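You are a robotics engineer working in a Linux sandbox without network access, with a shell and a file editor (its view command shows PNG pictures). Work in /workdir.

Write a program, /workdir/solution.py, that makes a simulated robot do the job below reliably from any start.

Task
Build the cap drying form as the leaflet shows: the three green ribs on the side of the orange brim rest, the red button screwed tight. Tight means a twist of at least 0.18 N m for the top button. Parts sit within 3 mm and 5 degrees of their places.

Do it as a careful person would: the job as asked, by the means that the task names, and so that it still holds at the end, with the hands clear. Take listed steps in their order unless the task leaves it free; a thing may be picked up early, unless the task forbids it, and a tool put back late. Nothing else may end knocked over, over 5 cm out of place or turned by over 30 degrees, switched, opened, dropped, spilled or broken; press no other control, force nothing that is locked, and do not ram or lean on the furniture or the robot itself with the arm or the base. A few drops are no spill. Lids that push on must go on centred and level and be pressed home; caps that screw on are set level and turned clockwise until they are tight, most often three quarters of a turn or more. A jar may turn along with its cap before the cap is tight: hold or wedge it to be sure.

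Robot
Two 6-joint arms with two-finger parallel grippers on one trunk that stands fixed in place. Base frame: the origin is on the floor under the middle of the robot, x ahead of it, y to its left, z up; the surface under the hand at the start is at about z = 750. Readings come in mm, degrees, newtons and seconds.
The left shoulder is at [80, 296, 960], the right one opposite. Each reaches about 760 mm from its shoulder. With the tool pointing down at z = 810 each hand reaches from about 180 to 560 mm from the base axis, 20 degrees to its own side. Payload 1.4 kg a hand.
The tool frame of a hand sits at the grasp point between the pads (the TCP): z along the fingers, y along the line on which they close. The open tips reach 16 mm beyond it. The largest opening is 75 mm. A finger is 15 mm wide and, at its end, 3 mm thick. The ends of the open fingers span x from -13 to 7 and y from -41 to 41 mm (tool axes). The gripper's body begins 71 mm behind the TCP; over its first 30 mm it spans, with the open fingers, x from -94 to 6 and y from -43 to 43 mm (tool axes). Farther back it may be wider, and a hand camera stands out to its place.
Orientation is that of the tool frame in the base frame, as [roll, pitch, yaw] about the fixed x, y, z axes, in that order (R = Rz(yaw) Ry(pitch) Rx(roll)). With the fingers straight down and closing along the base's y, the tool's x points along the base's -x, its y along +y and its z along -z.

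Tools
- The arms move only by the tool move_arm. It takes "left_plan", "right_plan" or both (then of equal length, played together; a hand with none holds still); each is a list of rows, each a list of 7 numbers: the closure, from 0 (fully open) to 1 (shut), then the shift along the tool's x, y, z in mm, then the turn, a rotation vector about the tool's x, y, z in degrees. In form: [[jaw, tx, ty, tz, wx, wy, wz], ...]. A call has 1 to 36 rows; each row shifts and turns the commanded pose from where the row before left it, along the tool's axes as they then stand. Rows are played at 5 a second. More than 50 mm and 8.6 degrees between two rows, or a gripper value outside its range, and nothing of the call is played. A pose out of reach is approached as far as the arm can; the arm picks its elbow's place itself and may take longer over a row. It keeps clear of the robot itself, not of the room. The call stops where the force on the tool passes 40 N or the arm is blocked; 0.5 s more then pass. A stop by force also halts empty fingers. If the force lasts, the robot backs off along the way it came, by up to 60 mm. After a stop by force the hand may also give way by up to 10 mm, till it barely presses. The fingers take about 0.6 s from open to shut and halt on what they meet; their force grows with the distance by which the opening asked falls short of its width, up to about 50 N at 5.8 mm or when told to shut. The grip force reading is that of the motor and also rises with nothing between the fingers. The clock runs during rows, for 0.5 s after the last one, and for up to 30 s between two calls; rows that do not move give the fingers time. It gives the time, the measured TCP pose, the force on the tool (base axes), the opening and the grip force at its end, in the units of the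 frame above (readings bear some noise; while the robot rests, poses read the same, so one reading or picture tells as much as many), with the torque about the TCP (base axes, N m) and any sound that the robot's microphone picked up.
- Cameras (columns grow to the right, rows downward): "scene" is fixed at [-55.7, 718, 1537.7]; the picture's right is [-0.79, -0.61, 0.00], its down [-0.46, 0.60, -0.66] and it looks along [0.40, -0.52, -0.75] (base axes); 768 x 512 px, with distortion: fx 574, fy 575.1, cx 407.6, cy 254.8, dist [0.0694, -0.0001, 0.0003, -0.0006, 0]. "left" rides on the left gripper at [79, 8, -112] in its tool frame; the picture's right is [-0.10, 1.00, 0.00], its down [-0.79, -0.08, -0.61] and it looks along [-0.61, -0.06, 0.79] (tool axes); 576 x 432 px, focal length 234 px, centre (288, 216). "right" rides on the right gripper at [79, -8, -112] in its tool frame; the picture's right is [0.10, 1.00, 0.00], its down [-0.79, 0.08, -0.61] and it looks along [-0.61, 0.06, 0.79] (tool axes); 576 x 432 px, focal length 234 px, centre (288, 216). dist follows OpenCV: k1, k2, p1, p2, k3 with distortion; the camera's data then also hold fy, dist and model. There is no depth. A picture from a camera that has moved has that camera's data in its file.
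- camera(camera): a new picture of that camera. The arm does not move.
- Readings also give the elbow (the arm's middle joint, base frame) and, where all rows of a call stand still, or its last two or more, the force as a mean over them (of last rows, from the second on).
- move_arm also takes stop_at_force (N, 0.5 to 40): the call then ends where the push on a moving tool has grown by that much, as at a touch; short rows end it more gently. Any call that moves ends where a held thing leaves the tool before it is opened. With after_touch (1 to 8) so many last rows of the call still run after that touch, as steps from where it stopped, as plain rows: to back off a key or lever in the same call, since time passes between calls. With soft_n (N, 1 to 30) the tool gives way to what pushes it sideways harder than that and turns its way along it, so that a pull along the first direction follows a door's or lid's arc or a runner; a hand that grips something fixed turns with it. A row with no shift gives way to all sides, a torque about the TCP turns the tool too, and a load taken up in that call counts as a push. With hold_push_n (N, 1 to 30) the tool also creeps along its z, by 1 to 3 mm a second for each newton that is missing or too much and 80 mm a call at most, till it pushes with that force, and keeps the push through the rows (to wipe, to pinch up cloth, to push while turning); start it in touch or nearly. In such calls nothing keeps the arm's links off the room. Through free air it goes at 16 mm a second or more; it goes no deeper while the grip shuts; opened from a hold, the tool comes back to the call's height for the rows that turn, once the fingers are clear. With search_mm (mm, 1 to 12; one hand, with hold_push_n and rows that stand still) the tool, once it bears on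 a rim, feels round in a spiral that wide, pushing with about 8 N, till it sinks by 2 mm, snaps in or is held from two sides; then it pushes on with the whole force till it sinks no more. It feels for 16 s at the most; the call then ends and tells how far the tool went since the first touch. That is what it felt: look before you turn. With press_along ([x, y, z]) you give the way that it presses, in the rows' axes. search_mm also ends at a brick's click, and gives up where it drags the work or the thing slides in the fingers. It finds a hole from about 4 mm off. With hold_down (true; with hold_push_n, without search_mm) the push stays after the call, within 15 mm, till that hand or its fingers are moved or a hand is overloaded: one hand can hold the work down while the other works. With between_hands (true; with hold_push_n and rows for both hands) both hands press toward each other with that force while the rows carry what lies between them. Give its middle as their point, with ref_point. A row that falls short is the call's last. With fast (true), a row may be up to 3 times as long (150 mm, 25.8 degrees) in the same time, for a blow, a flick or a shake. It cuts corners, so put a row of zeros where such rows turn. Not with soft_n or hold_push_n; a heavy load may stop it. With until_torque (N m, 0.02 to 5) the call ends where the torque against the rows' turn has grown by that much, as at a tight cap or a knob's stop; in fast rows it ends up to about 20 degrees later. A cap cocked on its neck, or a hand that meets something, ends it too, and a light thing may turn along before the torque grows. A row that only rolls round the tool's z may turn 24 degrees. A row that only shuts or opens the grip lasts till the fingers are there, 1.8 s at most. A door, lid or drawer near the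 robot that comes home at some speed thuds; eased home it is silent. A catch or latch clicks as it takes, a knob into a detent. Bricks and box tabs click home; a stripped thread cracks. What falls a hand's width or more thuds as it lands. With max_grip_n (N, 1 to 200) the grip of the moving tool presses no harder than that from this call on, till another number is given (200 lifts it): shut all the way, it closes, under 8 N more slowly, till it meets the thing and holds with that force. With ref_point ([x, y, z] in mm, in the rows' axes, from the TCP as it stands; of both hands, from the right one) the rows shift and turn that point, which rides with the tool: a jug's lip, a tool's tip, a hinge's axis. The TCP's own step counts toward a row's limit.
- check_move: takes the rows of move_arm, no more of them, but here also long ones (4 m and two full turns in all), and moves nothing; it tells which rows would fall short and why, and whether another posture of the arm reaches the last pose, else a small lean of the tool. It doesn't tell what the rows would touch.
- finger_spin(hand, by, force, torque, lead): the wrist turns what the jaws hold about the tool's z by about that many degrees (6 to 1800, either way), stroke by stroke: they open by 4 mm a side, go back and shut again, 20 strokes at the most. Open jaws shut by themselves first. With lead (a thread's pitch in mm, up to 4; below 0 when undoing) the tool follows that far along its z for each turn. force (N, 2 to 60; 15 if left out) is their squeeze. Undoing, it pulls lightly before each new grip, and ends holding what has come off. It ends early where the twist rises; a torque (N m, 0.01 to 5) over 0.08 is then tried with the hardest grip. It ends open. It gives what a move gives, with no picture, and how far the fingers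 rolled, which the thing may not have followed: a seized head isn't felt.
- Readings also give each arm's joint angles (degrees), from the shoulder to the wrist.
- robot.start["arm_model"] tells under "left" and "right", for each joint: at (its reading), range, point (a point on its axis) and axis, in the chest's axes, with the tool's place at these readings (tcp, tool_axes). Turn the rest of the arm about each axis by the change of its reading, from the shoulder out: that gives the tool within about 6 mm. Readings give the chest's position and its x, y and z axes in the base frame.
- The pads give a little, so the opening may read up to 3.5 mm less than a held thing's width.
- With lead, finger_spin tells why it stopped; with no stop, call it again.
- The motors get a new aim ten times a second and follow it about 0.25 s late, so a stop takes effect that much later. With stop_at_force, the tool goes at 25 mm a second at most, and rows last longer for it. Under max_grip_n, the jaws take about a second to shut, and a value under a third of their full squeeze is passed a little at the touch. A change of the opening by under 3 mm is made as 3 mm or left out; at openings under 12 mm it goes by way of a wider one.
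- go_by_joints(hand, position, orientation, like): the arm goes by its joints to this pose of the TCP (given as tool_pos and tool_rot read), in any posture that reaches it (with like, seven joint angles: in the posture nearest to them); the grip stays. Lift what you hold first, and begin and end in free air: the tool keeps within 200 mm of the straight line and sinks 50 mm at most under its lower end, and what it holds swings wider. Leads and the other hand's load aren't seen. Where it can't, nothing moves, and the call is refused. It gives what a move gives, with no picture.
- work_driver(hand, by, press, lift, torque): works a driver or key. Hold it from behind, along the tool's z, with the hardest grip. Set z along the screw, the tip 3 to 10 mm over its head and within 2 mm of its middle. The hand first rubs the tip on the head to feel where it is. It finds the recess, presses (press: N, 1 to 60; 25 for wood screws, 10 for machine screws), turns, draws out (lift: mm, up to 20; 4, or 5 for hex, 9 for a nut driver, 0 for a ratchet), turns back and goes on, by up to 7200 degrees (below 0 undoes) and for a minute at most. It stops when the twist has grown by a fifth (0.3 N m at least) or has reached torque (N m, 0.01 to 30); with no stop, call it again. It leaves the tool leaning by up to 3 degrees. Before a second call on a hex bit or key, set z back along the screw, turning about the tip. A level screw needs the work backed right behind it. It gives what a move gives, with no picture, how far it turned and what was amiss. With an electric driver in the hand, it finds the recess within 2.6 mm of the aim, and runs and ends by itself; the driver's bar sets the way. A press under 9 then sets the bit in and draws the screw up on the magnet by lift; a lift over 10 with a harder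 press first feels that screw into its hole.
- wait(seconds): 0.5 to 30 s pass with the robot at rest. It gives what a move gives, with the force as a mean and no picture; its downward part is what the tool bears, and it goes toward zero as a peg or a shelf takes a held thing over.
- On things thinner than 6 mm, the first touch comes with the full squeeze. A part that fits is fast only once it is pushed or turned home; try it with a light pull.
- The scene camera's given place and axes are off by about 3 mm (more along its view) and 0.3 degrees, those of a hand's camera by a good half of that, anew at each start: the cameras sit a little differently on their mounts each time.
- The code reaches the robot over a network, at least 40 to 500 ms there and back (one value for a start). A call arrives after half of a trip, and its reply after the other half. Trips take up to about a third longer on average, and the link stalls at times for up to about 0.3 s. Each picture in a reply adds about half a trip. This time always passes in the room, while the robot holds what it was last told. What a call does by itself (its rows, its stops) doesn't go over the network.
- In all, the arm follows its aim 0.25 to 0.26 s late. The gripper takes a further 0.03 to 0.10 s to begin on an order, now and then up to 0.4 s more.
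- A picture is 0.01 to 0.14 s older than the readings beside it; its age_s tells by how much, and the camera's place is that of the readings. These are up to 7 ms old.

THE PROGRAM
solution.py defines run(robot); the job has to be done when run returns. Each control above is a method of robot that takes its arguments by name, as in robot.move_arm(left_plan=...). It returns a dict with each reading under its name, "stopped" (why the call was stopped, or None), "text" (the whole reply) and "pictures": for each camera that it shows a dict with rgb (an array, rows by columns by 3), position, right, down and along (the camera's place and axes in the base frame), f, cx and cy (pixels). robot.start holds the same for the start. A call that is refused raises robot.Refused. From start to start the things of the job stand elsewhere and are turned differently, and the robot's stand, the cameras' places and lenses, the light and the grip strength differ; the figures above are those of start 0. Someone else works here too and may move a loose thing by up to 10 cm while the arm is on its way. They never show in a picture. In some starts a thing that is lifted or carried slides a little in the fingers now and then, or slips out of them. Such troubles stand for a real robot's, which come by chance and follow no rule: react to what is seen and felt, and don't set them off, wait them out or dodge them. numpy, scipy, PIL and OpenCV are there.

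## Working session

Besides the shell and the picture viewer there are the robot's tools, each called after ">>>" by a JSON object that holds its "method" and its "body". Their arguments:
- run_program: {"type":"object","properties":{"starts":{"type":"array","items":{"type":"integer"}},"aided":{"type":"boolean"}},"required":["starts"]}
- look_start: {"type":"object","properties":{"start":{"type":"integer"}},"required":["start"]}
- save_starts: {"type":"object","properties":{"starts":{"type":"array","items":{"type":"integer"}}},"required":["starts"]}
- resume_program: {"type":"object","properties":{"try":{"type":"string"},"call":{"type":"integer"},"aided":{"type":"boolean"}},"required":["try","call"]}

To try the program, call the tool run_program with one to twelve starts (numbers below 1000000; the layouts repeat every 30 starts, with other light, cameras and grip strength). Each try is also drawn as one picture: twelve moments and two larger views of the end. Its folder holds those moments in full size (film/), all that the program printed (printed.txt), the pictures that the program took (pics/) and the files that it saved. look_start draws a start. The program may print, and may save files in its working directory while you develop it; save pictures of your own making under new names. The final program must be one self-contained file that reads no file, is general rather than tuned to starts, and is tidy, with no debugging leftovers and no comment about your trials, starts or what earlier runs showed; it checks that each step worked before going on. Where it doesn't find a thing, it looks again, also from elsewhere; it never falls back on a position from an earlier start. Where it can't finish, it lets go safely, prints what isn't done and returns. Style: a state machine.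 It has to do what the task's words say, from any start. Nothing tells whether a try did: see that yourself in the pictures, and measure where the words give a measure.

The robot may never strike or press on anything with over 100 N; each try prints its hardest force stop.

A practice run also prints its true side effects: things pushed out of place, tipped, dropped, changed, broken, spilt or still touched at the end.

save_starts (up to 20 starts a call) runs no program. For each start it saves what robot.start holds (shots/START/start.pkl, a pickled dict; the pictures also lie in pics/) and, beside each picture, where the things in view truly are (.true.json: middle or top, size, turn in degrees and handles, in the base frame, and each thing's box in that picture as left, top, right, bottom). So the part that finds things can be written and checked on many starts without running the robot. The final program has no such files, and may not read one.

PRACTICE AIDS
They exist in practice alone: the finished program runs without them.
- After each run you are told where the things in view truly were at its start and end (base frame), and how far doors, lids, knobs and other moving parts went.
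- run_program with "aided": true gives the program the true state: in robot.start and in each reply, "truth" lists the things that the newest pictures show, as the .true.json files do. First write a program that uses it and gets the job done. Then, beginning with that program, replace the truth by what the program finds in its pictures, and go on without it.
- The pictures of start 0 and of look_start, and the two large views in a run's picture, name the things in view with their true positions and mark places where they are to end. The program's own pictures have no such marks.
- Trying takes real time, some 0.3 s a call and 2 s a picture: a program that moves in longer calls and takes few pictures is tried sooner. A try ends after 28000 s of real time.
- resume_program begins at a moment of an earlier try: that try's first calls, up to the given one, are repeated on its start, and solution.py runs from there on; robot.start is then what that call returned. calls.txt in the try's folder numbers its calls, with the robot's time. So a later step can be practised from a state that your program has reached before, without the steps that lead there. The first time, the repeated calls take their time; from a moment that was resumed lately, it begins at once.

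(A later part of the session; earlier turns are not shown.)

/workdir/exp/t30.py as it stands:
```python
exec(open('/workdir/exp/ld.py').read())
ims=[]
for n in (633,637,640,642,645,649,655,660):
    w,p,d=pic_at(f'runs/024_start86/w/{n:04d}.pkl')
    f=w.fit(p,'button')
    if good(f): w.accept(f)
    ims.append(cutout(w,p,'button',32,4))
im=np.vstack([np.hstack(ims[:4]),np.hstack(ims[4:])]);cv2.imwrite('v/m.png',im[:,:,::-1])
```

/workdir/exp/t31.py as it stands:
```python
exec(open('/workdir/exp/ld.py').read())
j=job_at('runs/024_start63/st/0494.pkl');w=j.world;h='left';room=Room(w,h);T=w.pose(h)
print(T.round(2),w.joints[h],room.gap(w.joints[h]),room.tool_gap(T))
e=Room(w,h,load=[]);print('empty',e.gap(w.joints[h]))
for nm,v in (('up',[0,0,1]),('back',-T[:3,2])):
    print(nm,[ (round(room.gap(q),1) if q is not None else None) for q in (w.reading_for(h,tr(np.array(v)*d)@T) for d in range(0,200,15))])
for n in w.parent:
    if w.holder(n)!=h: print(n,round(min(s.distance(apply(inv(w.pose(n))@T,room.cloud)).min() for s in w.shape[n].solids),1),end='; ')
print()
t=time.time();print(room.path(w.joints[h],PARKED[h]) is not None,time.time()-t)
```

```bash
cd /workdir; cat src/40_world.py src/30_picture.py
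```

```text
# ---------------------------------------------------------------- the estimate of the world

MIN_EDGE_POINTS, MAX_SURPRISE = 12, 6.0
EDGE_NOISE, EDGE_BIAS, EDGE_COUNT = 0.4, 0.15, 40

# An arm's errors: six joint offsets, the wrist's sag, a shift of its base and the slack in its first gear.
ARM_SPREAD = np.array([0.7, 0.5, 0.5, 2.8, 1.6, 3.5, 0.3, 1.8, 1.8, 2.2, 0.08])
ARM_MEAN = np.array([0, 0, 0, 0, 0, 0, 0.35, 0, 0, -1.3, 0])
DRIFT_SPREAD, DRIFT_LENGTH = np.array([0.7, 0.7, 0.7, 0.22, 0.22, 0.22]), 25.0
WRIST_MASSES = [(3, 0.45, [20, 0, -50]), (4, 0.4, [0, 0, 0]), (5, 0.7, [-5, 0, -70])]


def error_terms(hand, q):
    """How the true joint angles differ from the readings for each of the arm's errors."""
    frames, terms = chain(hand, q), np.eye(6, len(ARM_SPREAD))
    forward = unit(-SIDE[hand] * q[0])
    terms[3, 6] = sum(0.00981 * mass * (apply(frames[k], centre) - frames[3][:3, 3]) @ forward
                      for k, mass, centre in WRIST_MASSES)
    terms[0, 10] = 1
    return terms


@functools.lru_cache(maxsize=None)
def base_terms(hand):
    """How the arm's base seems shifted for each of its errors; the readings are nearly true ahead of the shoulder."""
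    q = ik(hand, tool(arm_base(hand) + [340, 0, -110], 0, 0))
    terms = np.eye(3, len(ARM_SPREAD), 7)
    terms[:, :7] = -jacobian(hand, chain(hand, q))[:3] @ error_terms(hand, q)[:, :7]
    return terms


def spatial(T):
    """Maps a small local shift and turn (mm, degrees) of the frame T to a twist about the origin."""
    R, G = T[:3, :3], np.zeros((6, 6))
    G[:3, :3] = R
    G[3:, 3:] = np.radians(R)
    G[:3, 3:] = np.cross(T[:3, 3], G[3:, 3:].T).T
    return G


def visible(picture, C, points, occluders):
    shown = np.ones(len(points), bool)
    for owner, F, solid, margin in occluders:
        back = inv(F)
        eye = apply(back, C[:3, 3])
        if shown.any() and (owner != picture.name or solid.distance(eye[None])[0] > 5):
            shown[shown] = ~solid.hides(eye, apply(back, points[shown]), margin)
    return shown


Fit = collections.namedtuple('Fit', 'score surprise count state gained')


class Edges:
    """The points of a thing's edges that a camera should see."""


class World:
    """Kalman filter over the things' poses, the arms' errors and the cameras' mounts."""

    def __init__(self, reply):
        self.block, self.x, self.P = {}, np.zeros(0), np.zeros((0, 0))
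        self.parent, self.base = {}, {}
        self.joints, self.width, self.mount, self.shape = {}, {}, {}, {}
        self.add('scene', [2.5, 2.5, 5, 0.25, 0.25, 0.25])
        for hand in SIDE:
            self.add(hand + ' arm', ARM_SPREAD)
            self.x[self.block[hand + ' arm']] = ARM_MEAN
            self.add(hand + ' drift', DRIFT_SPREAD)
            self.add(hand + ' mount', [1.5, 1.5, 2.5, 0.2, 0.2, 0.2])
            self.mount[hand] = inv(read_pose(reply, hand)) @ Picture(hand, reply['pictures'][hand]).given
        self.follow(reply)

    def add(self, name, spread):
        """Starts a part of the state afresh."""
        if name not in self.block:
            n, m = len(self.x), len(spread)
            self.block[name] = slice(n, n + m)
            self.x, self.P = np.pad(self.x, (0, m)), np.pad(self.P, (0, m))
        b = self.block[name]
        self.x[b], self.P[b, :], self.P[:, b] = 0, 0, 0
        self.P[b, b] = np.diag(np.square(spread, dtype=float))

    def loosen(self, name, spread, frame=None):
        """Adds doubt about where a thing is: in its own axes, or about the origin and in the axes of a frame."""
        A = np.eye(6) if frame is None else np.linalg.solve(spatial(self.pose(name)), spatial(frame))
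        self.P[self.block[name], self.block[name]] += A @ np.diag(np.square(spread, dtype=float)) @ A.T

    def put(self, name, pose, spread, parent=None, shape=None):
        """Sets where a thing is believed to be, and what it moves with."""
        self.parent[name], self.shape[name] = parent, shape or shape_of(name)
        self.base[name] = pose if parent is None else inv(self.pose(parent)) @ pose
        self.add(name, spread)

    def rebase(self, name, parent, turn_=np.eye(4)):
        """Makes a thing move with another from now on, and keeps what is known of it. Its frame may be turned."""
        pose, G = self.pose(name) @ turn_, self.twists(name) - (0 if parent is None else self.twists(parent))
        M = np.eye(len(self.x))
        M[self.block[name]] = np.linalg.solve(spatial(pose), G)
        self.parent[name], self.base[name] = parent, pose if parent is None else inv(self.pose(parent)) @ pose
        self.x[self.block[name]], self.P = 0, M @ self.P @ M.T

    def confine(self, name, other, pose, frame, spread):
        """Takes in that another thing holds this one at the pose, within the spread about and along a frame's axes."""
        G = np.linalg.solve(spatial(frame), self.twists(name) - self.twists(other))
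        gain = np.linalg.solve(G @ self.P @ G.T + np.diag(np.square(spread)), G @ self.P).T
        self.x = self.x + gain @ to_vec(inv(frame) @ pose @ inv(self.pose(name)) @ frame)
        self.P = self.P - gain @ G @ self.P

    def twin(self):
        """A copy to try things on."""
        twin = copy.copy(self)
        vars(twin).update({key: value.copy() for key, value in vars(self).items()})
        return twin

    def forget(self, name):
        for child in [child for child in self.parent if self.parent[child] == name]:
            self.forget(child)
        self.parent.pop(name, None)

    def fade(self, block, keep, spread):
        self.x[block] *= keep
        self.P[block, :] *= keep
        self.P[:, block] *= keep
        self.P[block, block] += np.diag(np.square(spread) * (1 - keep * keep))

    def follow(self, reply, moved=None):
        """Takes in new readings after a hand has moved."""
        for hand in SIDE:
            self.turn_joints(hand, read_joints(reply, hand), hand == moved)
            self.width[hand] = reply[hand + '_gripper_width']

    def turn_joints(self, hand, q, shaken=True):
        """The part of a hand's error that its model misses fades as it travels."""
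        keep = math.exp(-np.linalg.norm(q - self.joints.get(hand, q)) / DRIFT_LENGTH)
        self.fade(self.block[hand + ' drift'], keep, DRIFT_SPREAD)
        if shaken:
            self.fade(slice(self.block[hand + ' arm'].stop - 1, self.block[hand + ' arm'].stop), 0.5, ARM_SPREAD[-1:])
        self.joints[hand] = q

    def reading_for(self, hand, T):
        """The joint readings at which the tool truly has this pose, or None."""
        asked = T
        for _ in range(3):
            q = ik(hand, asked)
            if q is None:
                return None
            asked = asked @ inv(self.true_tool(hand, q)) @ T
        return ik(hand, asked)

    def holder(self, name):
        """The hand or the loose thing that the named thing moves with in the end."""
        return name if self.parent.get(name) is None else self.holder(self.parent[name])

    def true_chain(self, hand, q):
        errors = self.x[self.block[hand + ' arm']]
        shift = tr(base_terms(hand) @ errors)
        return [shift @ F for F in chain(hand, q + error_terms(hand, q) @ errors)]

    def true_tool(self, hand, q):
        return self.true_chain(hand, q)[-1] @ from_vec(self.x[self.block[hand + ' drift']])

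    def pose(self, name):
        if name in SIDE:
            return self.true_tool(name, self.joints[name])
        T = self.base[name] @ from_vec(self.x[self.block[name]])
        return T if self.parent[name] is None else self.pose(self.parent[name]) @ T

    def twists(self, name):
        """How the named frame moves with the state."""
        if name in SIDE:
            G, frames = np.zeros((6, len(self.x))), self.true_chain(name, self.joints[name])
            axes = np.radians(joint_axes(name, frames))
            per_joint = np.c_[np.cross([F[:3, 3] for F in frames[:6]], axes), axes].T
            G[:, self.block[name + ' arm']] = per_joint @ error_terms(name, self.joints[name])
            G[:3, self.block[name + ' arm']] += base_terms(name)
            G[:, self.block[name + ' drift']] = spatial(frames[-1])
            return G
        G = np.zeros((6, len(self.x))) if self.parent[name] is None else self.twists(self.parent[name])
        G[:, self.block[name]] += spatial(self.pose(name))
        return G

    def camera(self, picture):
        """The camera's pose, and how it moves with the state."""
        if picture.name in SIDE:
            b, G = self.block[picture.name + ' mount'], self.twists(picture.name)
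            C = self.pose(picture.name) @ self.mount[picture.name] @ from_vec(self.x[b])
        else:
            b, G = self.block['scene'], np.zeros((6, len(self.x)))
            C = picture.given @ from_vec(self.x[b])
        G[:, b] += spatial(C)
        return C, G

    def doubt(self, name, other, frame):
        """The covariance of a thing's pose relative to another, about the origin and in the axes of a frame."""
        G = np.linalg.solve(spatial(frame), self.twists(name) - self.twists(other))
        return G @ self.P @ G.T

    def occluders(self):
        """(name, pose, solid, margin) of all that can hide something."""
        out = [('shelf', np.eye(4), SHELF, 0.0)]
        for name in self.parent:
            T = self.pose(name)
            out += [(name, T, solid, -0.4) for solid in self.shape[name].solids]
        for hand in SIDE:
            frames, T = self.true_chain(hand, self.joints[hand]), self.pose(hand)
            out += [(hand, T @ place, solid, 1.5) for place, solid in hand_solids(hand, self.width[hand])]
            out += [(hand, frames[k], solid, 3.0) for k, solid in LINKS]
        return out

    @staticmethod
    def edges(shape, T, picture, C, occluders):
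        """The edge points of a shape at the pose T that the camera at C should see."""
        sight = normalised(apply(inv(T), C[:3, 3]) - shape.points)
        first, second = (shape.first * sight).sum(1), (shape.second * sight).sum(1)
        outline = (first > 0) != (second > 0)
        pick = np.flatnonzero(outline | (shape.sharp & (first > 0) & (second > 0)))
        local = inv(C) @ T
        X = apply(local, shape.points[pick])
        pixel = picture.project(X)
        tangent = picture.project(X + 0.1 * shape.along[pick] @ local[:3, :3].T) - pixel
        span = np.linalg.norm(tangent, axis=1) * 10 * shape.length[pick]
        keep = (X[:, 2] > 25) & picture.inside(pixel) & (np.diff(np.floor(np.cumsum(span) / 2.5), prepend=0) > 0)
        pick, X, pixel, tangent = pick[keep], X[keep], pixel[keep], tangent[keep]
        world = apply(C, X)
        shown = visible(picture, C, world, occluders)
        edges = Edges()
        pick, X, edges.pixel, edges.world = pick[shown], X[shown], pixel[shown], world[shown]
        normal = normalised(tangent[shown][:, ::-1] * [1, -1])
        rim = np.where((np.abs(shape.first[pick, 2]) < 0.5)[:, None], shape.first[pick], shape.second[pick])
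        outward = np.where(shape.hole[pick, None], rim, shape.first[pick] + shape.second[pick])
        bulge = picture.project(X + 0.1 * outward @ local[:3, :3].T) - edges.pixel
        edges.normal = normal * np.where((bulge * normal).sum(1) < 0, -1, 1)[:, None]
        edges.index, edges.paint, edges.bounding = pick, shape.paint[pick], (outline | shape.hole)[pick]
        flow = np.stack([np.c_[np.tile(axis, (len(X), 1)), -(X[:, :2] @ axis) / X[:, 2]] / X[:, 2:] @ C[:3, :3].T
                         for axis in np.diag(picture.focal)], 1)
        edges.flow = np.dstack([flow, np.cross(edges.world[:, None], flow)])
        edges.jacobian = np.einsum('ij,ijk->ik', edges.normal, edges.flow)
        return edges

    def view(self, picture, name):
        """The thing's edges in the picture, and how it moves relative to the camera with the state."""
        C, camera = self.camera(picture)
        return self.edges(self.shape[name], self.pose(name), picture, C, self.occluders()), self.twists(name) - camera

    def starts(self, picture, edges, G):
        """Likely displacements of the edge points, from a coarse search as wide as the estimate's doubt."""
        values, vectors = np.linalg.eigh(G @ self.P @ G.T)
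        modes = edges.flow @ (vectors * np.sqrt(values.clip(0)))
        doubt = np.sqrt((modes ** 2).sum(-1)).max()
        if doubt < 1.2:
            return [np.zeros(2)], doubt
        u, sizes, _ = np.linalg.svd((modes - modes.mean(0)).reshape(-1, 6), full_matrices=False)
        warps = [np.zeros_like(edges.pixel)]
        for mode in (u * sizes).T[:2].reshape(2, -1, 2):
            size = np.sqrt((mode ** 2).sum(1).mean())
            if size > 1.2:
                warps = [warp + share * mode for warp in warps
                         for share in ((0, -0.8, 0.8, -1.7, 1.7) if size > 3 else (0, -1.3, 1.3))]
        reach = 2 * math.ceil(min(3 * np.sqrt((modes.mean(0) ** 2).sum(-1)).max() + 1, 44) / 2)
        return picture.best_shifts(edges, reach, warps, 3), doubt

    def refine(self, picture, name, edges, G, shift, spreads):
        """Fits the edges from one start, changing nothing."""
        start = self.x.copy()
        for spread in spreads:
            offset, quality = picture.measure(edges, shift, spread)
            J = np.c_[edges.jacobian, edges.bounding]
            target = offset + edges.jacobian @ G @ (self.x - start)
            miss = offset - (edges.normal * shift).sum(1)
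            PG = self.P @ G.T
            prior = np.pad(G @ PG, (0, 1))
            prior[6, 6] = EDGE_BIAS ** 2
            for scale in (spread, 0.5 * spread, 0.4 * spread):
                weight = quality / (1 + (miss / scale) ** 2) ** 2
                weight = weight / EDGE_NOISE ** 2 / (1 + weight.sum() / EDGE_COUNT)
                H = J.T @ (weight[:, None] * J)
                gain = np.linalg.solve(np.eye(7) + H @ prior, np.c_[H, J.T @ (weight * target)])
                miss = target - J @ prior @ gain[:, 7]
            score = float((np.minimum(quality / 0.25, 1) * np.exp(-0.5 * (miss / 0.7) ** 2)).mean())
            self.x = start + PG @ gain[:6, 7]
            (edges, G), shift = self.view(picture, name), np.zeros(2)
            if len(edges.index) < MIN_EDGE_POINTS:
                score = 0.0
                break
        state, self.x = self.x, start
        surprise = math.sqrt(max(gain[:6, 7] @ prior[:6, :6] @ gain[:6, 7], 0))
        return Fit(score if surprise < MAX_SURPRISE else 0.0, surprise, len(miss), state, PG @ gain[:6, :6] @ PG.T)

    def fit(self, picture, name, near=False):
        """The best fit of a thing to the picture, or None if too little of it is in view.
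        With near, it is looked for only within a few pixels."""
        edges, G = self.view(picture, name)
        if len(edges.index) < MIN_EDGE_POINTS:
            return None
        shifts, doubt = (picture.best_shifts(edges, 4, [np.zeros(2)], 1), 3) if near else self.starts(picture, edges, G)
        spreads = (3.0, 2.0, 1.5, 1.0, 1.0) if doubt > 2.5 else (1.5, 1.0, 1.0)
        fits = [self.refine(picture, name, edges, G, shift, spreads) for shift in shifts or [np.zeros(2)]]
        return max(fits, key=lambda fit: fit.score - 0.005 * fit.surprise ** 2)

    def foresee(self, picture, names):
        """Lessens the doubt as much as good fits of these things to such a picture would."""
        (C, camera), occluders = self.camera(picture), self.occluders()
        for name in names:
            edges = self.edges(self.shape[name], self.pose(name), picture, C, occluders)
            if len(edges.index) >= 2 * MIN_EDGE_POINTS:
                G, J = self.twists(name) - camera, np.c_[edges.jacobian, edges.bounding]
                PG, H = self.P @ G.T, J.T @ J / EDGE_NOISE ** 2 / (2 + len(J) / EDGE_COUNT)
                prior = np.pad(G @ PG, (0, 1))
                prior[6, 6] = EDGE_BIAS ** 2
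                self.P = self.P - PG @ np.linalg.solve(np.eye(7) + H @ prior, H)[:6, :6] @ PG.T

    def accept(self, fit):
        self.x, self.P = fit.state, self.P - (fit.gained + fit.gained.T) / 2

# ---------------------------------------------------------------- pictures

def tone(rgb):
    """Log brightness, redness and blueness of colours that are given relative to the table's."""
    r, g, b = np.moveaxis(np.log(np.maximum(rgb, 0) + 0.045), -1, 0)
    return np.stack([(r + g + b) / 3, r - g, b - g], -1)


def likeness(tones, low, high, soft):
    """How well tones lie in a paint's range: 1 inside, falling off outside."""
    off = np.maximum(np.maximum(low - tones, tones - high), 0) / soft
    return np.exp(-0.5 * (off * off).sum(-1))


def doubled(normal):
    return np.c_[normal[:, 0] ** 2 - normal[:, 1] ** 2, 2 * normal[:, 0] * normal[:, 1]]


def grid(reach, step):
    steps = np.arange(-(reach // step), reach // step + 1) * step
    return np.stack(np.meshgrid(steps, steps), -1).reshape(-1, 2)


class Picture:
    def __init__(self, name, data):
        self.name = name
        self.raw = np.asarray(data['rgb'], np.float32)
        self.size = np.array(self.raw.shape[1::-1])
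        self.focal = np.array([data['f'], data.get('fy', data['f'])], float)
        self.centre = np.array([data['cx'], data['cy']], float) - 0.5
        self.dist = np.asarray(data.get('dist', np.zeros(5)), float)
        u, _, v = np.linalg.svd(np.array([data['right'], data['down'], data['along']], float).T)
        self.given = tr(data['position'])
        self.given[:3, :3] = u @ v

    def balance(self, table_colour):
        self.rgb = cv2.GaussianBlur(self.raw, (0, 0), 0.5) / np.float32(table_colour)
        self.tones, self.masks = tone(cv2.GaussianBlur(self.rgb, (0, 0), 0.7)), {}
        dy, dx = np.gradient(self.tones, axis=(0, 1))
        xx, yy, xy = (cv2.GaussianBlur((a * b).sum(-1), (0, 0), 1.0) for a, b in ((dx, dx), (dy, dy), (dx, dy)))
        self.grain = np.dstack([xx - yy, 2 * xy]) / (xx + yy + 0.02 ** 2)[..., None]

    def project(self, X):
        """Pixels of points in the camera's frame."""
        p = X[..., :2] / np.maximum(X[..., 2:], 1.0)
        if self.dist.any():
            k1, k2, p1, p2, k3 = self.dist
            x, y = p[..., 0], p[..., 1]
            r = np.minimum(x * x + y * y, 2.0)
            gain = 1 + r * (k1 + r * (k2 + r * k3))
            p = np.stack([x * gain + 2 * p1 * x * y + p2 * (r + 2 * x * x),
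                          y * gain + p1 * (r + 2 * y * y) + 2 * p2 * x * y], -1)
        return p * self.focal + self.centre

    def on_level(self, C, pixels, height):
        """Where the rays through these pixels, from the camera at C, meet a level."""
        p = (np.asarray(pixels, float) - self.centre) / self.focal
        if self.dist.any():
            p = cv2.undistortPoints(p.reshape(-1, 1, 2), np.eye(3), self.dist).reshape(p.shape)
        rays = p @ C[:3, :2].T + C[:3, 2]
        return C[:3, 3] + rays * (height - C[2, 3]) / np.minimum(rays[..., 2:], -0.01)

    def inside(self, pixels, margin=4):
        return ((pixels >= margin) & (pixels < self.size - margin)).all(-1)

    def sample(self, image, pixels):
        flat = np.float32(pixels).reshape(len(pixels), -1, 2)
        out = cv2.remap(image, flat, None, cv2.INTER_LINEAR, borderMode=cv2.BORDER_REPLICATE)
        return out.reshape(pixels.shape[:-1] + image.shape[2:])

    def mask(self, paint):
        if paint not in self.masks:
            self.masks[paint] = np.float32(likeness(self.tones, *np.float32(PAINT_RANGE[paint])))
        return self.masks[paint]

    def blobs(self, paints, joining):
        """(centre, area) of the patches that have one of these paints, with narrow gaps between them closed."""
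        mask = cv2.morphologyEx(np.uint8(np.max([self.mask(paint) for paint in paints], 0) > 0.4), cv2.MORPH_OPEN,
                                np.ones((3, 3), np.uint8))
        mask = cv2.morphologyEx(mask, cv2.MORPH_CLOSE, np.ones((joining, joining), np.uint8))
        _, _, stats, centres = cv2.connectedComponentsWithStats(mask)
        return list(zip(centres[1:], stats[1:, cv2.CC_STAT_AREA]))

    def cues(self, paint, blur):
        """Per pixel: the edges' direction (as a doubled angle) and the slope of the paint's mask."""
        if (paint, blur) not in self.masks:
            slopes = np.gradient(cv2.GaussianBlur(self.mask(paint), (0, 0), blur))[::-1]
            grain = self.grain if blur < 2 else 1.3 * cv2.GaussianBlur(self.grain, (0, 0), blur / 2)
            self.masks[paint, blur] = np.dstack([grain, *((2.5 * blur + 1) * slope for slope in slopes)])
        return self.masks[paint, blur]

    def rate_shifts(self, edges, warp, shifts, blur):
        """How well the edge points fit the picture when displaced by the warp and each of the shifts."""
        pick, total = np.arange(len(edges.index))[::len(edges.index) // 100 + 1], 0
        for paint in np.unique(edges.paint[pick]):
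            some = pick[edges.paint[pick] == paint]
            cues = self.sample(self.cues(paint, blur), (edges.pixel + warp)[some, None] + shifts)
            direction = np.einsum('ijk,ik->ij', cues[..., :2], doubled(edges.normal[some])).clip(0) ** 2
            colour = np.einsum('ijk,ik->ij', cues[..., 2:], -edges.normal[some] * edges.bounding[some, None])
            total = total + (direction + 0.6 * colour.clip(-0.3, 0.8)).sum(0)
        return total / len(pick)

    def best_shifts(self, edges, reach, warps, count):
        """The displacements of the edge points, each a shift plus one of the warps, that fit the picture best."""
        shifts = grid(reach, 2.0)
        nearness = 1 - 0.2 * (shifts ** 2).sum(1) / reach ** 2
        scores, found = np.array([self.rate_shifts(edges, warp, shifts, 1.2) * nearness for warp in warps]), []
        top = scores.max()
        while len(found) < count and scores.max() >= 0.8 * top > 0:
            w, k = np.unravel_index(scores.argmax(), scores.shape)
            found.append(warps[w] + shifts[k])
            scores[:, np.linalg.norm(shifts - shifts[k], axis=1) < 5] = -1
        return found

    def measure(self, edges, shift, spread):
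        """For each model edge point: the offset along its normal of the likeliest edge, and how good that is."""
        count = int(min(2.5 * spread, 8) * 2) + 5
        offsets = np.arange(-count, count + 1) / 2
        across = (edges.pixel + shift)[:, None] + edges.normal[:, None] * offsets[:, None]
        lengthwise = (edges.normal[:, ::-1] * [1, -1])[:, None, None] * np.array([-1., 0, 1])[:, None]
        colours = self.sample(self.rgb, across[:, :, None] + lengthwise).mean(2)
        change = colours[:, 2:] - colours[:, :-2]
        grey = change.mean(-1)
        size = np.sqrt(grey ** 2 + 3 * ((change - grey[..., None]) ** 2).mean(-1))
        before, here, after = size[:, 2:-4], size[:, 3:-3], size[:, 4:-2]
        direction = np.einsum('ijk,ik->ij', self.sample(self.grain, across[:, 4:-4]), doubled(edges.normal))
        low, high, soft = np.moveaxis(PAINT_RANGE[edges.paint][:, :, None], 1, 0)
        own, beyond = (likeness(tone(side), low, high, soft) for side in (colours[:, :-8], colours[:, 8:]))
        coloured = (edges.bounding & (edges.paint != PAINTS.index('metal')))[:, None]
        quality = (np.clip(1.4 * direction - 0.2, 0, 1) * ((here >= before) & (here > after))
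                   * np.where(coloured, (0.4 + 0.6 * own) * (1 - 0.5 * beyond), 0.7))
        offsets = offsets[4:-4]
        strength = np.sqrt(here / (here.max(1, keepdims=True) + 1e-6))
        best = (quality * strength * np.exp(-0.5 * (offsets / spread) ** 2)).argmax(1)
        rows = np.arange(len(best))
        a, b, c = before[rows, best], here[rows, best], after[rows, best]
        fine = np.clip(0.25 * (a - c) / np.minimum(a - 2 * b + c, -1e-6), -0.3, 0.3)
        offset = offsets[best] + fine + (edges.normal * shift).sum(1) - PAINT_BIAS[edges.paint] * edges.bounding
        return offset, quality[rows, best] * (strength[rows, best] > 0.3)
```

```bash
cd /workdir; export OMP_NUM_THREADS=1 OPENBLAS_NUM_THREADS=1; python3 exp/lg.py 024_start82 66 90 | cut -c1-200; echo; python3 exp/lg.py 024_start83 572 596 | cut -c1-200; cat exp/lg.py; cat exp/sm.sh
```

```text
66 r slide<take n14 @501,-42,806 F[0.1 0.1 0.4] w58.0 
67 see r take<pick sleeve:0.92/1.3/70 
68 r jaws<close_on n2 @501,-42,806 F[0.2 -0.1 0.4] w26.8 
69 r slide<pick n16 @498,-44,830 F[-0.1 -0.2 -0.9] w26.8 
69 === STATE carry sleeve right tilt62 lift0 slotNone cost7.1 cpu18
70 see r carry<carry sleeve:0.83/1.9/58 
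71 r travel<carry n33 @341,109,1043 F[-0.9 -1.3 0.1] w26.8 rel[0.4 -0.3 228.8 -0.2 -0.1 0.] 
71 === STATE align sleeve right tilt62 lift0 slotNone cost7.1 cpu18
72 see r watch<align foot:0.74/1.3/48 sleeve:0.93/0.6/58 rel[-0.92 0.19 228. -0.13 -0.23 0.2] doubt 1.52
74 l travel<observe n37 @321,164,998 F[-0.2 0.4 0.] w44.7 rel[-1.1 0.3 228.4 -0.1 -0.2 0.2] 
75 see l watch<align foot:0.23/5.6/87 sleeve:0.88/2.1/63 rel[-0.72 0.64 227.92 -0.24 -0.04 0.4] doubt 1.21
76 see r watch<align foot:0.05/0.0/48 sleeve:0.94/0.8/58 rel[-0.66 0.68 227.98 -0.14 -0.02 0.4] doubt 1.18
76 TROUBLE the foot is not where it was
76 === STATE recover sleeve right tilt62 lift0 slotNone cost7.1 cpu19
77 r slide<recover n10 @341,108,1042 F[-0.4 -0.9 -1.7] w26.8 rel[-0.4 0.4 228.4 0.3 -0. -0.1] 
78 r slide<recover n10 @341,109,1043 F[0.4 0.6 0.] w26.8 rel[-0.9 0.9 228.6 0.3 -0.0 0.1] 
78 === STATE survey sleeve right tilt62 lift0 slotNone cost7.1 cpu19
79 r travel<park n35 @251,-424,1045 F[0.7 0. -0.1] w26.8 
80 l travel<overlook n21 @268,216,949 F[-1.2 -0.3 -0.9] w44.7 
81 see l check_things<survey board:0.84/1.0/75 
81 see l check_things<survey plate:0.94/0.8/100 
81 see l check_things<survey brim:- 
81 see l check_things<survey foot:0.03/1.9/215 
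81 see l check_things<survey disc:0.87/0.1/27 
81 see l check_things<survey collar:0.85/0.3/18 
81 see l check_things<survey button:0.98/0.1/13 
82 l travel<overlook n32 @277,143,1030 F[-0.8 0.6 -1.3] w44.7 
83 see l check_things<survey board:0.86/1.4/94 
83 see l check_things<survey plate:0.87/1.1/313 
83 see l check_things<survey brim:- 
83 see l check_things<survey disc:- 
83 see l check_things<survey collar:- 
83 see l check_things<survey button:- 
83  found foot 0.8 [411. 91. 750.] 60
84 l travel<overlook n13 @359,111,985 F[-0.8 -0.2 0.2] w44.7 
85 see l check_things<survey board:0.80/1.1/91 
85 see l check_things<survey plate:0.85/0.6/158 
85 see l check_things<survey brim:- 
85 see l check_things<survey foot:0.83/0.7/205 
85 see l check_things<survey disc:0.85/0.4/25 
85 see l check_things<survey collar:0.96/0.4/28 
85 see l check_things<survey button:- 
85 === STATE plan sleeve right tilt62 lift0 slotNone cost7.1 cpu22
85 === STATE carry sleeve right tilt62 lift0 slotNone cost2.2 cpu22
86 l travel<park n24 @253,426,1046 F[0. 0.3 -0.4] w44.7 
87 see r carry<carry sleeve:0.90/0.9/58 
88 r travel<carry n34 @408,87,1040 F[-0.8 0. -0.4] w26.5 rel[-2.3 -4.1 225.9 -0.6 0.5 0.1] 
88 === STATE align sleeve right tilt62 lift0 slotNone cost2.2 cpu23
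89 see r watch<align foot:0.63/1.4/50 sleeve:0.91/0.4/58 rel[-3.03 -2.66 226.9 -0.52 0.11 0.29] doubt 1.43
90 l travel<observe n33 @369,132,995 F[0.1 0.3 -0.6] w44.7 rel[-2.9 -2.6 227.0 -0.5 0.1 0.3] 

572 see l sight<pick disc:0.93/1.2/87 
573 l slide<take n14 @449,-19,796 F[0.8 -0.1 0.2] w74.8 
574 see l sight<take disc:0.92/1.5/82 
575 l slide<take n13 @449,-22,778 F[-0.5 0.4 -0.1] w74.8 
576 see l take<pick disc:0.83/0.8/75 
577 l slide<take n10 @449,-20,776 F[-0.4 0.3 -0.3] w74.8 
578 see l take<pick disc:0.86/1.0/75 
579 l jaws<close_on n2 @449,-20,776 F[-0.7 0.3 -0.7] w50.2 
580 l slide<pick n16 @447,-18,799 F[-1.3 0.1 0.] w50.2 
580 === STATE carry disc left tilt42 lift0 slotNone cost7.1 cpu89
581 see l carry<carry disc:0.74/0.3/69 
582 l travel<carry n31 @397,258,1015 F[1. -0.2 -0.2] w50.2 rel[-0.1 -0.3 37.9 -0.1 0.1 0.0] 
582 === STATE align disc left tilt42 lift0 slotNone cost7.1 cpu89
583 see l watch<align foot:0.37/1.0/63 disc:0.64/0.2/69 rel[-0.03 -0.3 37.84 0.03 0.24 0.03] doubt 1.52
583 TROUBLE the foot is not where it was
583 === STATE recover disc left tilt42 lift0 slotNone cost7.1 cpu89
584 l slide<recover n10 @396,258,1016 F[0.9 -0.4 -0.3] w50.2 rel[0.1 0.2 38.9 -0.1 -0.1 0.0] 
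585 l slide<recover n10 @396,258,1014 F[0.2 0.4 0.5] w50.2 rel[-0.3 0.4 36.7 -0.2 -0.2 0.1] 
585 === STATE survey disc left tilt42 lift0 slotNone cost7.1 cpu89
586 l travel<park n22 @251,424,1045 F[0.8 0.8 0.] w50.2 
587 r travel<overlook n33 @327,150,955 F[-0.3 0.4 1.5] w75.0 
588 see r check_things<survey board:0.91/0.5/45 
588 see r check_things<survey foot:0.71/0.4/89 
588 see r check_things<survey button:0.97/0.5/36 
588 === STATE plan disc left tilt42 lift0 slotNone cost7.1 cpu90
588 === STATE carry disc left tilt42 lift0 slotNone cost3.9 cpu90
589 r travel<park n33 @248,-438,1053 F[1. -0.1 -0.1] w75.0 
590 see l carry<carry disc:0.66/0.5/69 
591 l travel<carry n23 @396,258,1015 F[0.9 0. 0.6] w50.2 rel[0.1 0.3 37.7 -0. -0.2 -0.1] 
591 === STATE align disc left tilt42 lift0 slotNone cost3.9 cpu90
592 see l watch<align foot:0.54/0.6/64 disc:0.62/0.1/69 rel[0.65 0.75 37.82 0.09 -0.09 -0.09] doubt 1.30
594 r travel<observe n37 @410,150,1076 F[-3.1 -1.4 -2.2] w75.0 rel[0.5 0.9 37.3 0.1 -0.1 -0.1] 
595 see r watch<align foot:0.65/1.1/29 disc:0.59/0.8/37 rel[0.97 0.44 37. 0.07 -0.2 -0.08] doubt 0.49
596 see l watch<align foot:0.55/0.8/63 disc:0.63/0.1/69 rel[1.08 0.55 36.97 0.05 -0.12 -0.08] doubt 0.45
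import sys,re
run,a,b=sys.argv[1],int(sys.argv[2]),int(sys.argv[3]);pat=sys.argv[4] if len(sys.argv)>4 else ''
import glob
for l in open(glob.glob(f'/workdir/runs/*{run}/log.txt')[0]):
    m=re.match(r'\s*(\d+)\s+(\d+) (.*)',l)
    if not m:
        if not pat: print(l.rstrip()[:150])
        continue
    if a<=int(m[1])<=b and re.search(pat,l):
        t=re.sub(r'\s+',' ',m[3]);t=re.sub(r'<(run|[a-z_]*exec|<module>|main|_[a-z_]*)\b\S*','',t).replace('[ ','[').replace(' ]',']')
        t=re.sub(r'tcp\[(-?\d+)\. (-?\d+)\. (-?\d+)\.\]',r'@\1,\2,\3',t)
        if 'L' not in sys.argv[5:]: t=re.sub(r' lag\[[^\]]*\]','',t)
        t=re.sub(r'-?\d+\.\d\d+(?=[ \]])',lambda x:f'{float(x[0]):.1f}',t) if 'L' not in sys.argv[5:] and 'see' not in t else t
        print(m[1],t[:230])
#!/bin/bash
# short dry-run report
cd /workdir; export OMP_NUM_THREADS=1 OPENBLAS_NUM_THREADS=1
python3 exp/smoke.py "$@" > /tmp/smoke.out 2>&1
for k in "$@"; do echo "$k: $(tail -n 1 /tmp/smoke/$k/log.txt) picks $(grep -c 'STATE pick' /tmp/smoke/$k/log.txt) fin $(grep -c 'STATE finish' /tmp/smoke/$k/log.txt) $(grep -h -E 'STATE pick (sleeve|brim|collar)' /tmp/smoke/$k/log.txt | awk '{sub("lift","",$9); if ($9>60) printf "%s:%s ", $6,$9}') $(grep -h -E 'TROUBLE|Error' /tmp/smoke/$k/log.txt | cut -c12-70 | sort | uniq -c | tr '\n' ' ')"; done
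```

```bash
cd /workdir; export OMP_NUM_THREADS=1 OPENBLAS_NUM_THREADS=1; python3 exp/t30.py; python3 exp/t31.py
```

```text
[[  0.62   0.78  -0.   286.81]
 [  0.75  -0.59  -0.3  -71.11]
 [ -0.24   0.19  -0.95 839.93]
 [  0.     0.     0.     1.  ]] [ 62.12  30.08  97.91  33.53  82.81 -64.03] 10.967400222853371 10.967400222853371
empty 18.179249701332083
up [np.float64(11.0), np.float64(10.2), np.float64(7.7), np.float64(5.6), np.float64(-5.8), np.float64(-2.5), np.float64(12.4), np.float64(27.4), np.float64(32.8), np.float64(34.0), np.float64(41.8), np.float64(41.7), np.float64(41.7), np.float64(41.6)]
back [np.float64(11.0), np.float64(11.0), np.float64(11.1), np.float64(2.6), np.float64(-5.8), np.float64(-5.7), np.float64(8.6), np.float64(13.3), np.float64(13.3), np.float64(16.5), np.float64(12.8), np.float64(8.4), np.float64(6.0), np.float64(7.0)]
board 36.0; foot 23.9; disc 114.0; collar 44.3; button 46.3; plate 28.9; brim 33.3; green 1 18.2; green 2 40.4; yellow 1 11.0; yellow 2 36.7; yellow 3 26.5; yellow 4 26.5; yellow 5 47.2; sleeve 46.3; 
False 0.9759182929992676
```

View /workdir/v/m.png

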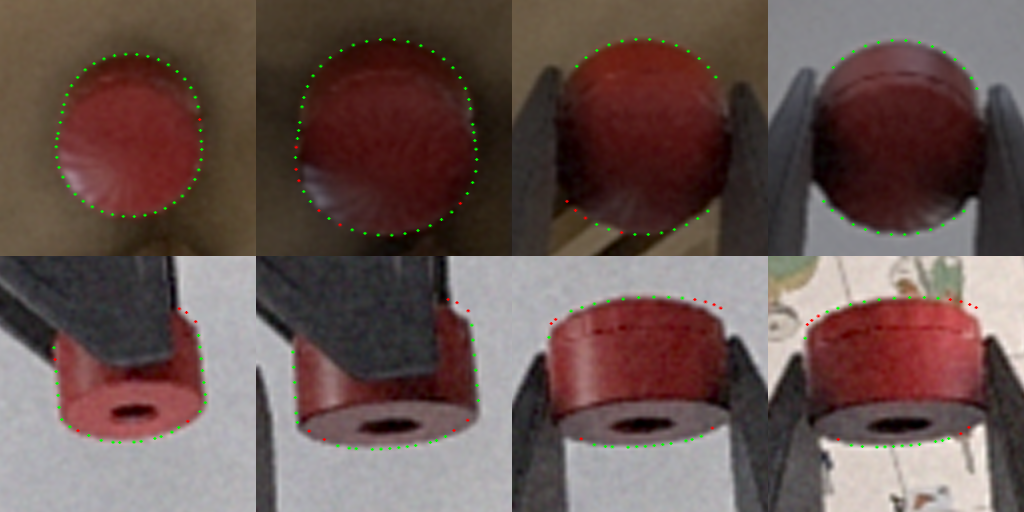

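```bash
cd /workdir; cat src/00_head.py; sed -n 1,75p src/10_math.py; grep -n "def circle" -A4 src/20_shapes.py; grep -n "def at_height" -A4 src/*.py; grep -n "middle" src/20_shapes.py
```

```text
"""Builds the cap drying form."""
import collections
import contextlib
import copy
import functools
import itertools
import math

import cv2
import numpy as np
from scipy.optimize import linear_sum_assignment
from scipy.sparse.csgraph import dijkstra
from scipy.spatial import ConvexHull
from scipy.spatial.transform import Rotation

# ---------------------------------------------------------------- frames and kinematics

SIDE = {'left': 1, 'right': -1}
OTHER = {'left': 'right', 'right': 'left'}
JOINT_LO = np.array([-148., -88, 24, -88, 2, -118])
JOINT_HI = np.array([173., 118, 175, 88, 178, 118])
FLIP = np.diag([-1., 1, -1, 1])
FOREARM, FOREARM_BEND = np.hypot(245, 60), np.degrees(np.arctan2(60, 245))


def turn(i, j, deg):
    c, s = math.cos(math.radians(deg)), math.sin(math.radians(deg))
    T = np.eye(4)
    T[i, i], T[i, j], T[j, i], T[j, j] = c, -s, s, c
    return T


def rx(deg):
    return turn(1, 2, deg)


def ry(deg):
    return turn(2, 0, deg)


def rz(deg):
    return turn(0, 1, deg)


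def tr(*p):
    T = np.eye(4)
    T[:3, 3] = p[0] if len(p) == 1 else p
    return T


def inv(T):
    out = np.eye(4)
    out[:3, :3] = T[:3, :3].T
    out[:3, 3] = -T[:3, :3].T @ T[:3, 3]
    return out


def apply(T, points):
    return np.asarray(points, float) @ T[:3, :3].T + T[:3, 3]


def to_vec(T):
    """A pose as shift (mm) and rotation vector (degrees)."""
    return np.r_[T[:3, 3], Rotation.from_matrix(T[:3, :3]).as_rotvec(degrees=True)]


def from_vec(v):
    T = tr(v[:3])
    T[:3, :3] = cv2.Rodrigues(np.radians(np.asarray(v[3:], float)))[0]
    return T


def blend(A, B, share):
    T = A @ from_vec(np.r_[0, 0, 0, to_vec(inv(A) @ B)[3:] * share])
    T[:3, 3] = A[:3, 3] + share * (B[:3, 3] - A[:3, 3])
    return T


def wrap(deg, period=360):
    return (deg + period / 2) % period - period / 2


def heading(v):
    return math.degrees(math.atan2(v[1], v[0]))


def yaw(T):
    return heading(T[:3, 0])


3:def circle(r, n=40):
4-    a = np.arange(n) * 2 * np.pi / n
5-    return r * np.c_[np.cos(a), np.sin(a)]
6-
7-
src/20_shapes.py:16:def at_height(outline, z):
src/20_shapes.py-17-    return np.c_[outline, np.full(len(outline), float(z))]
src/20_shapes.py-18-
src/20_shapes.py-19-
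src/20_shapes.py-20-def slab(outline, z0, z1):
125:    def middle(self):
```

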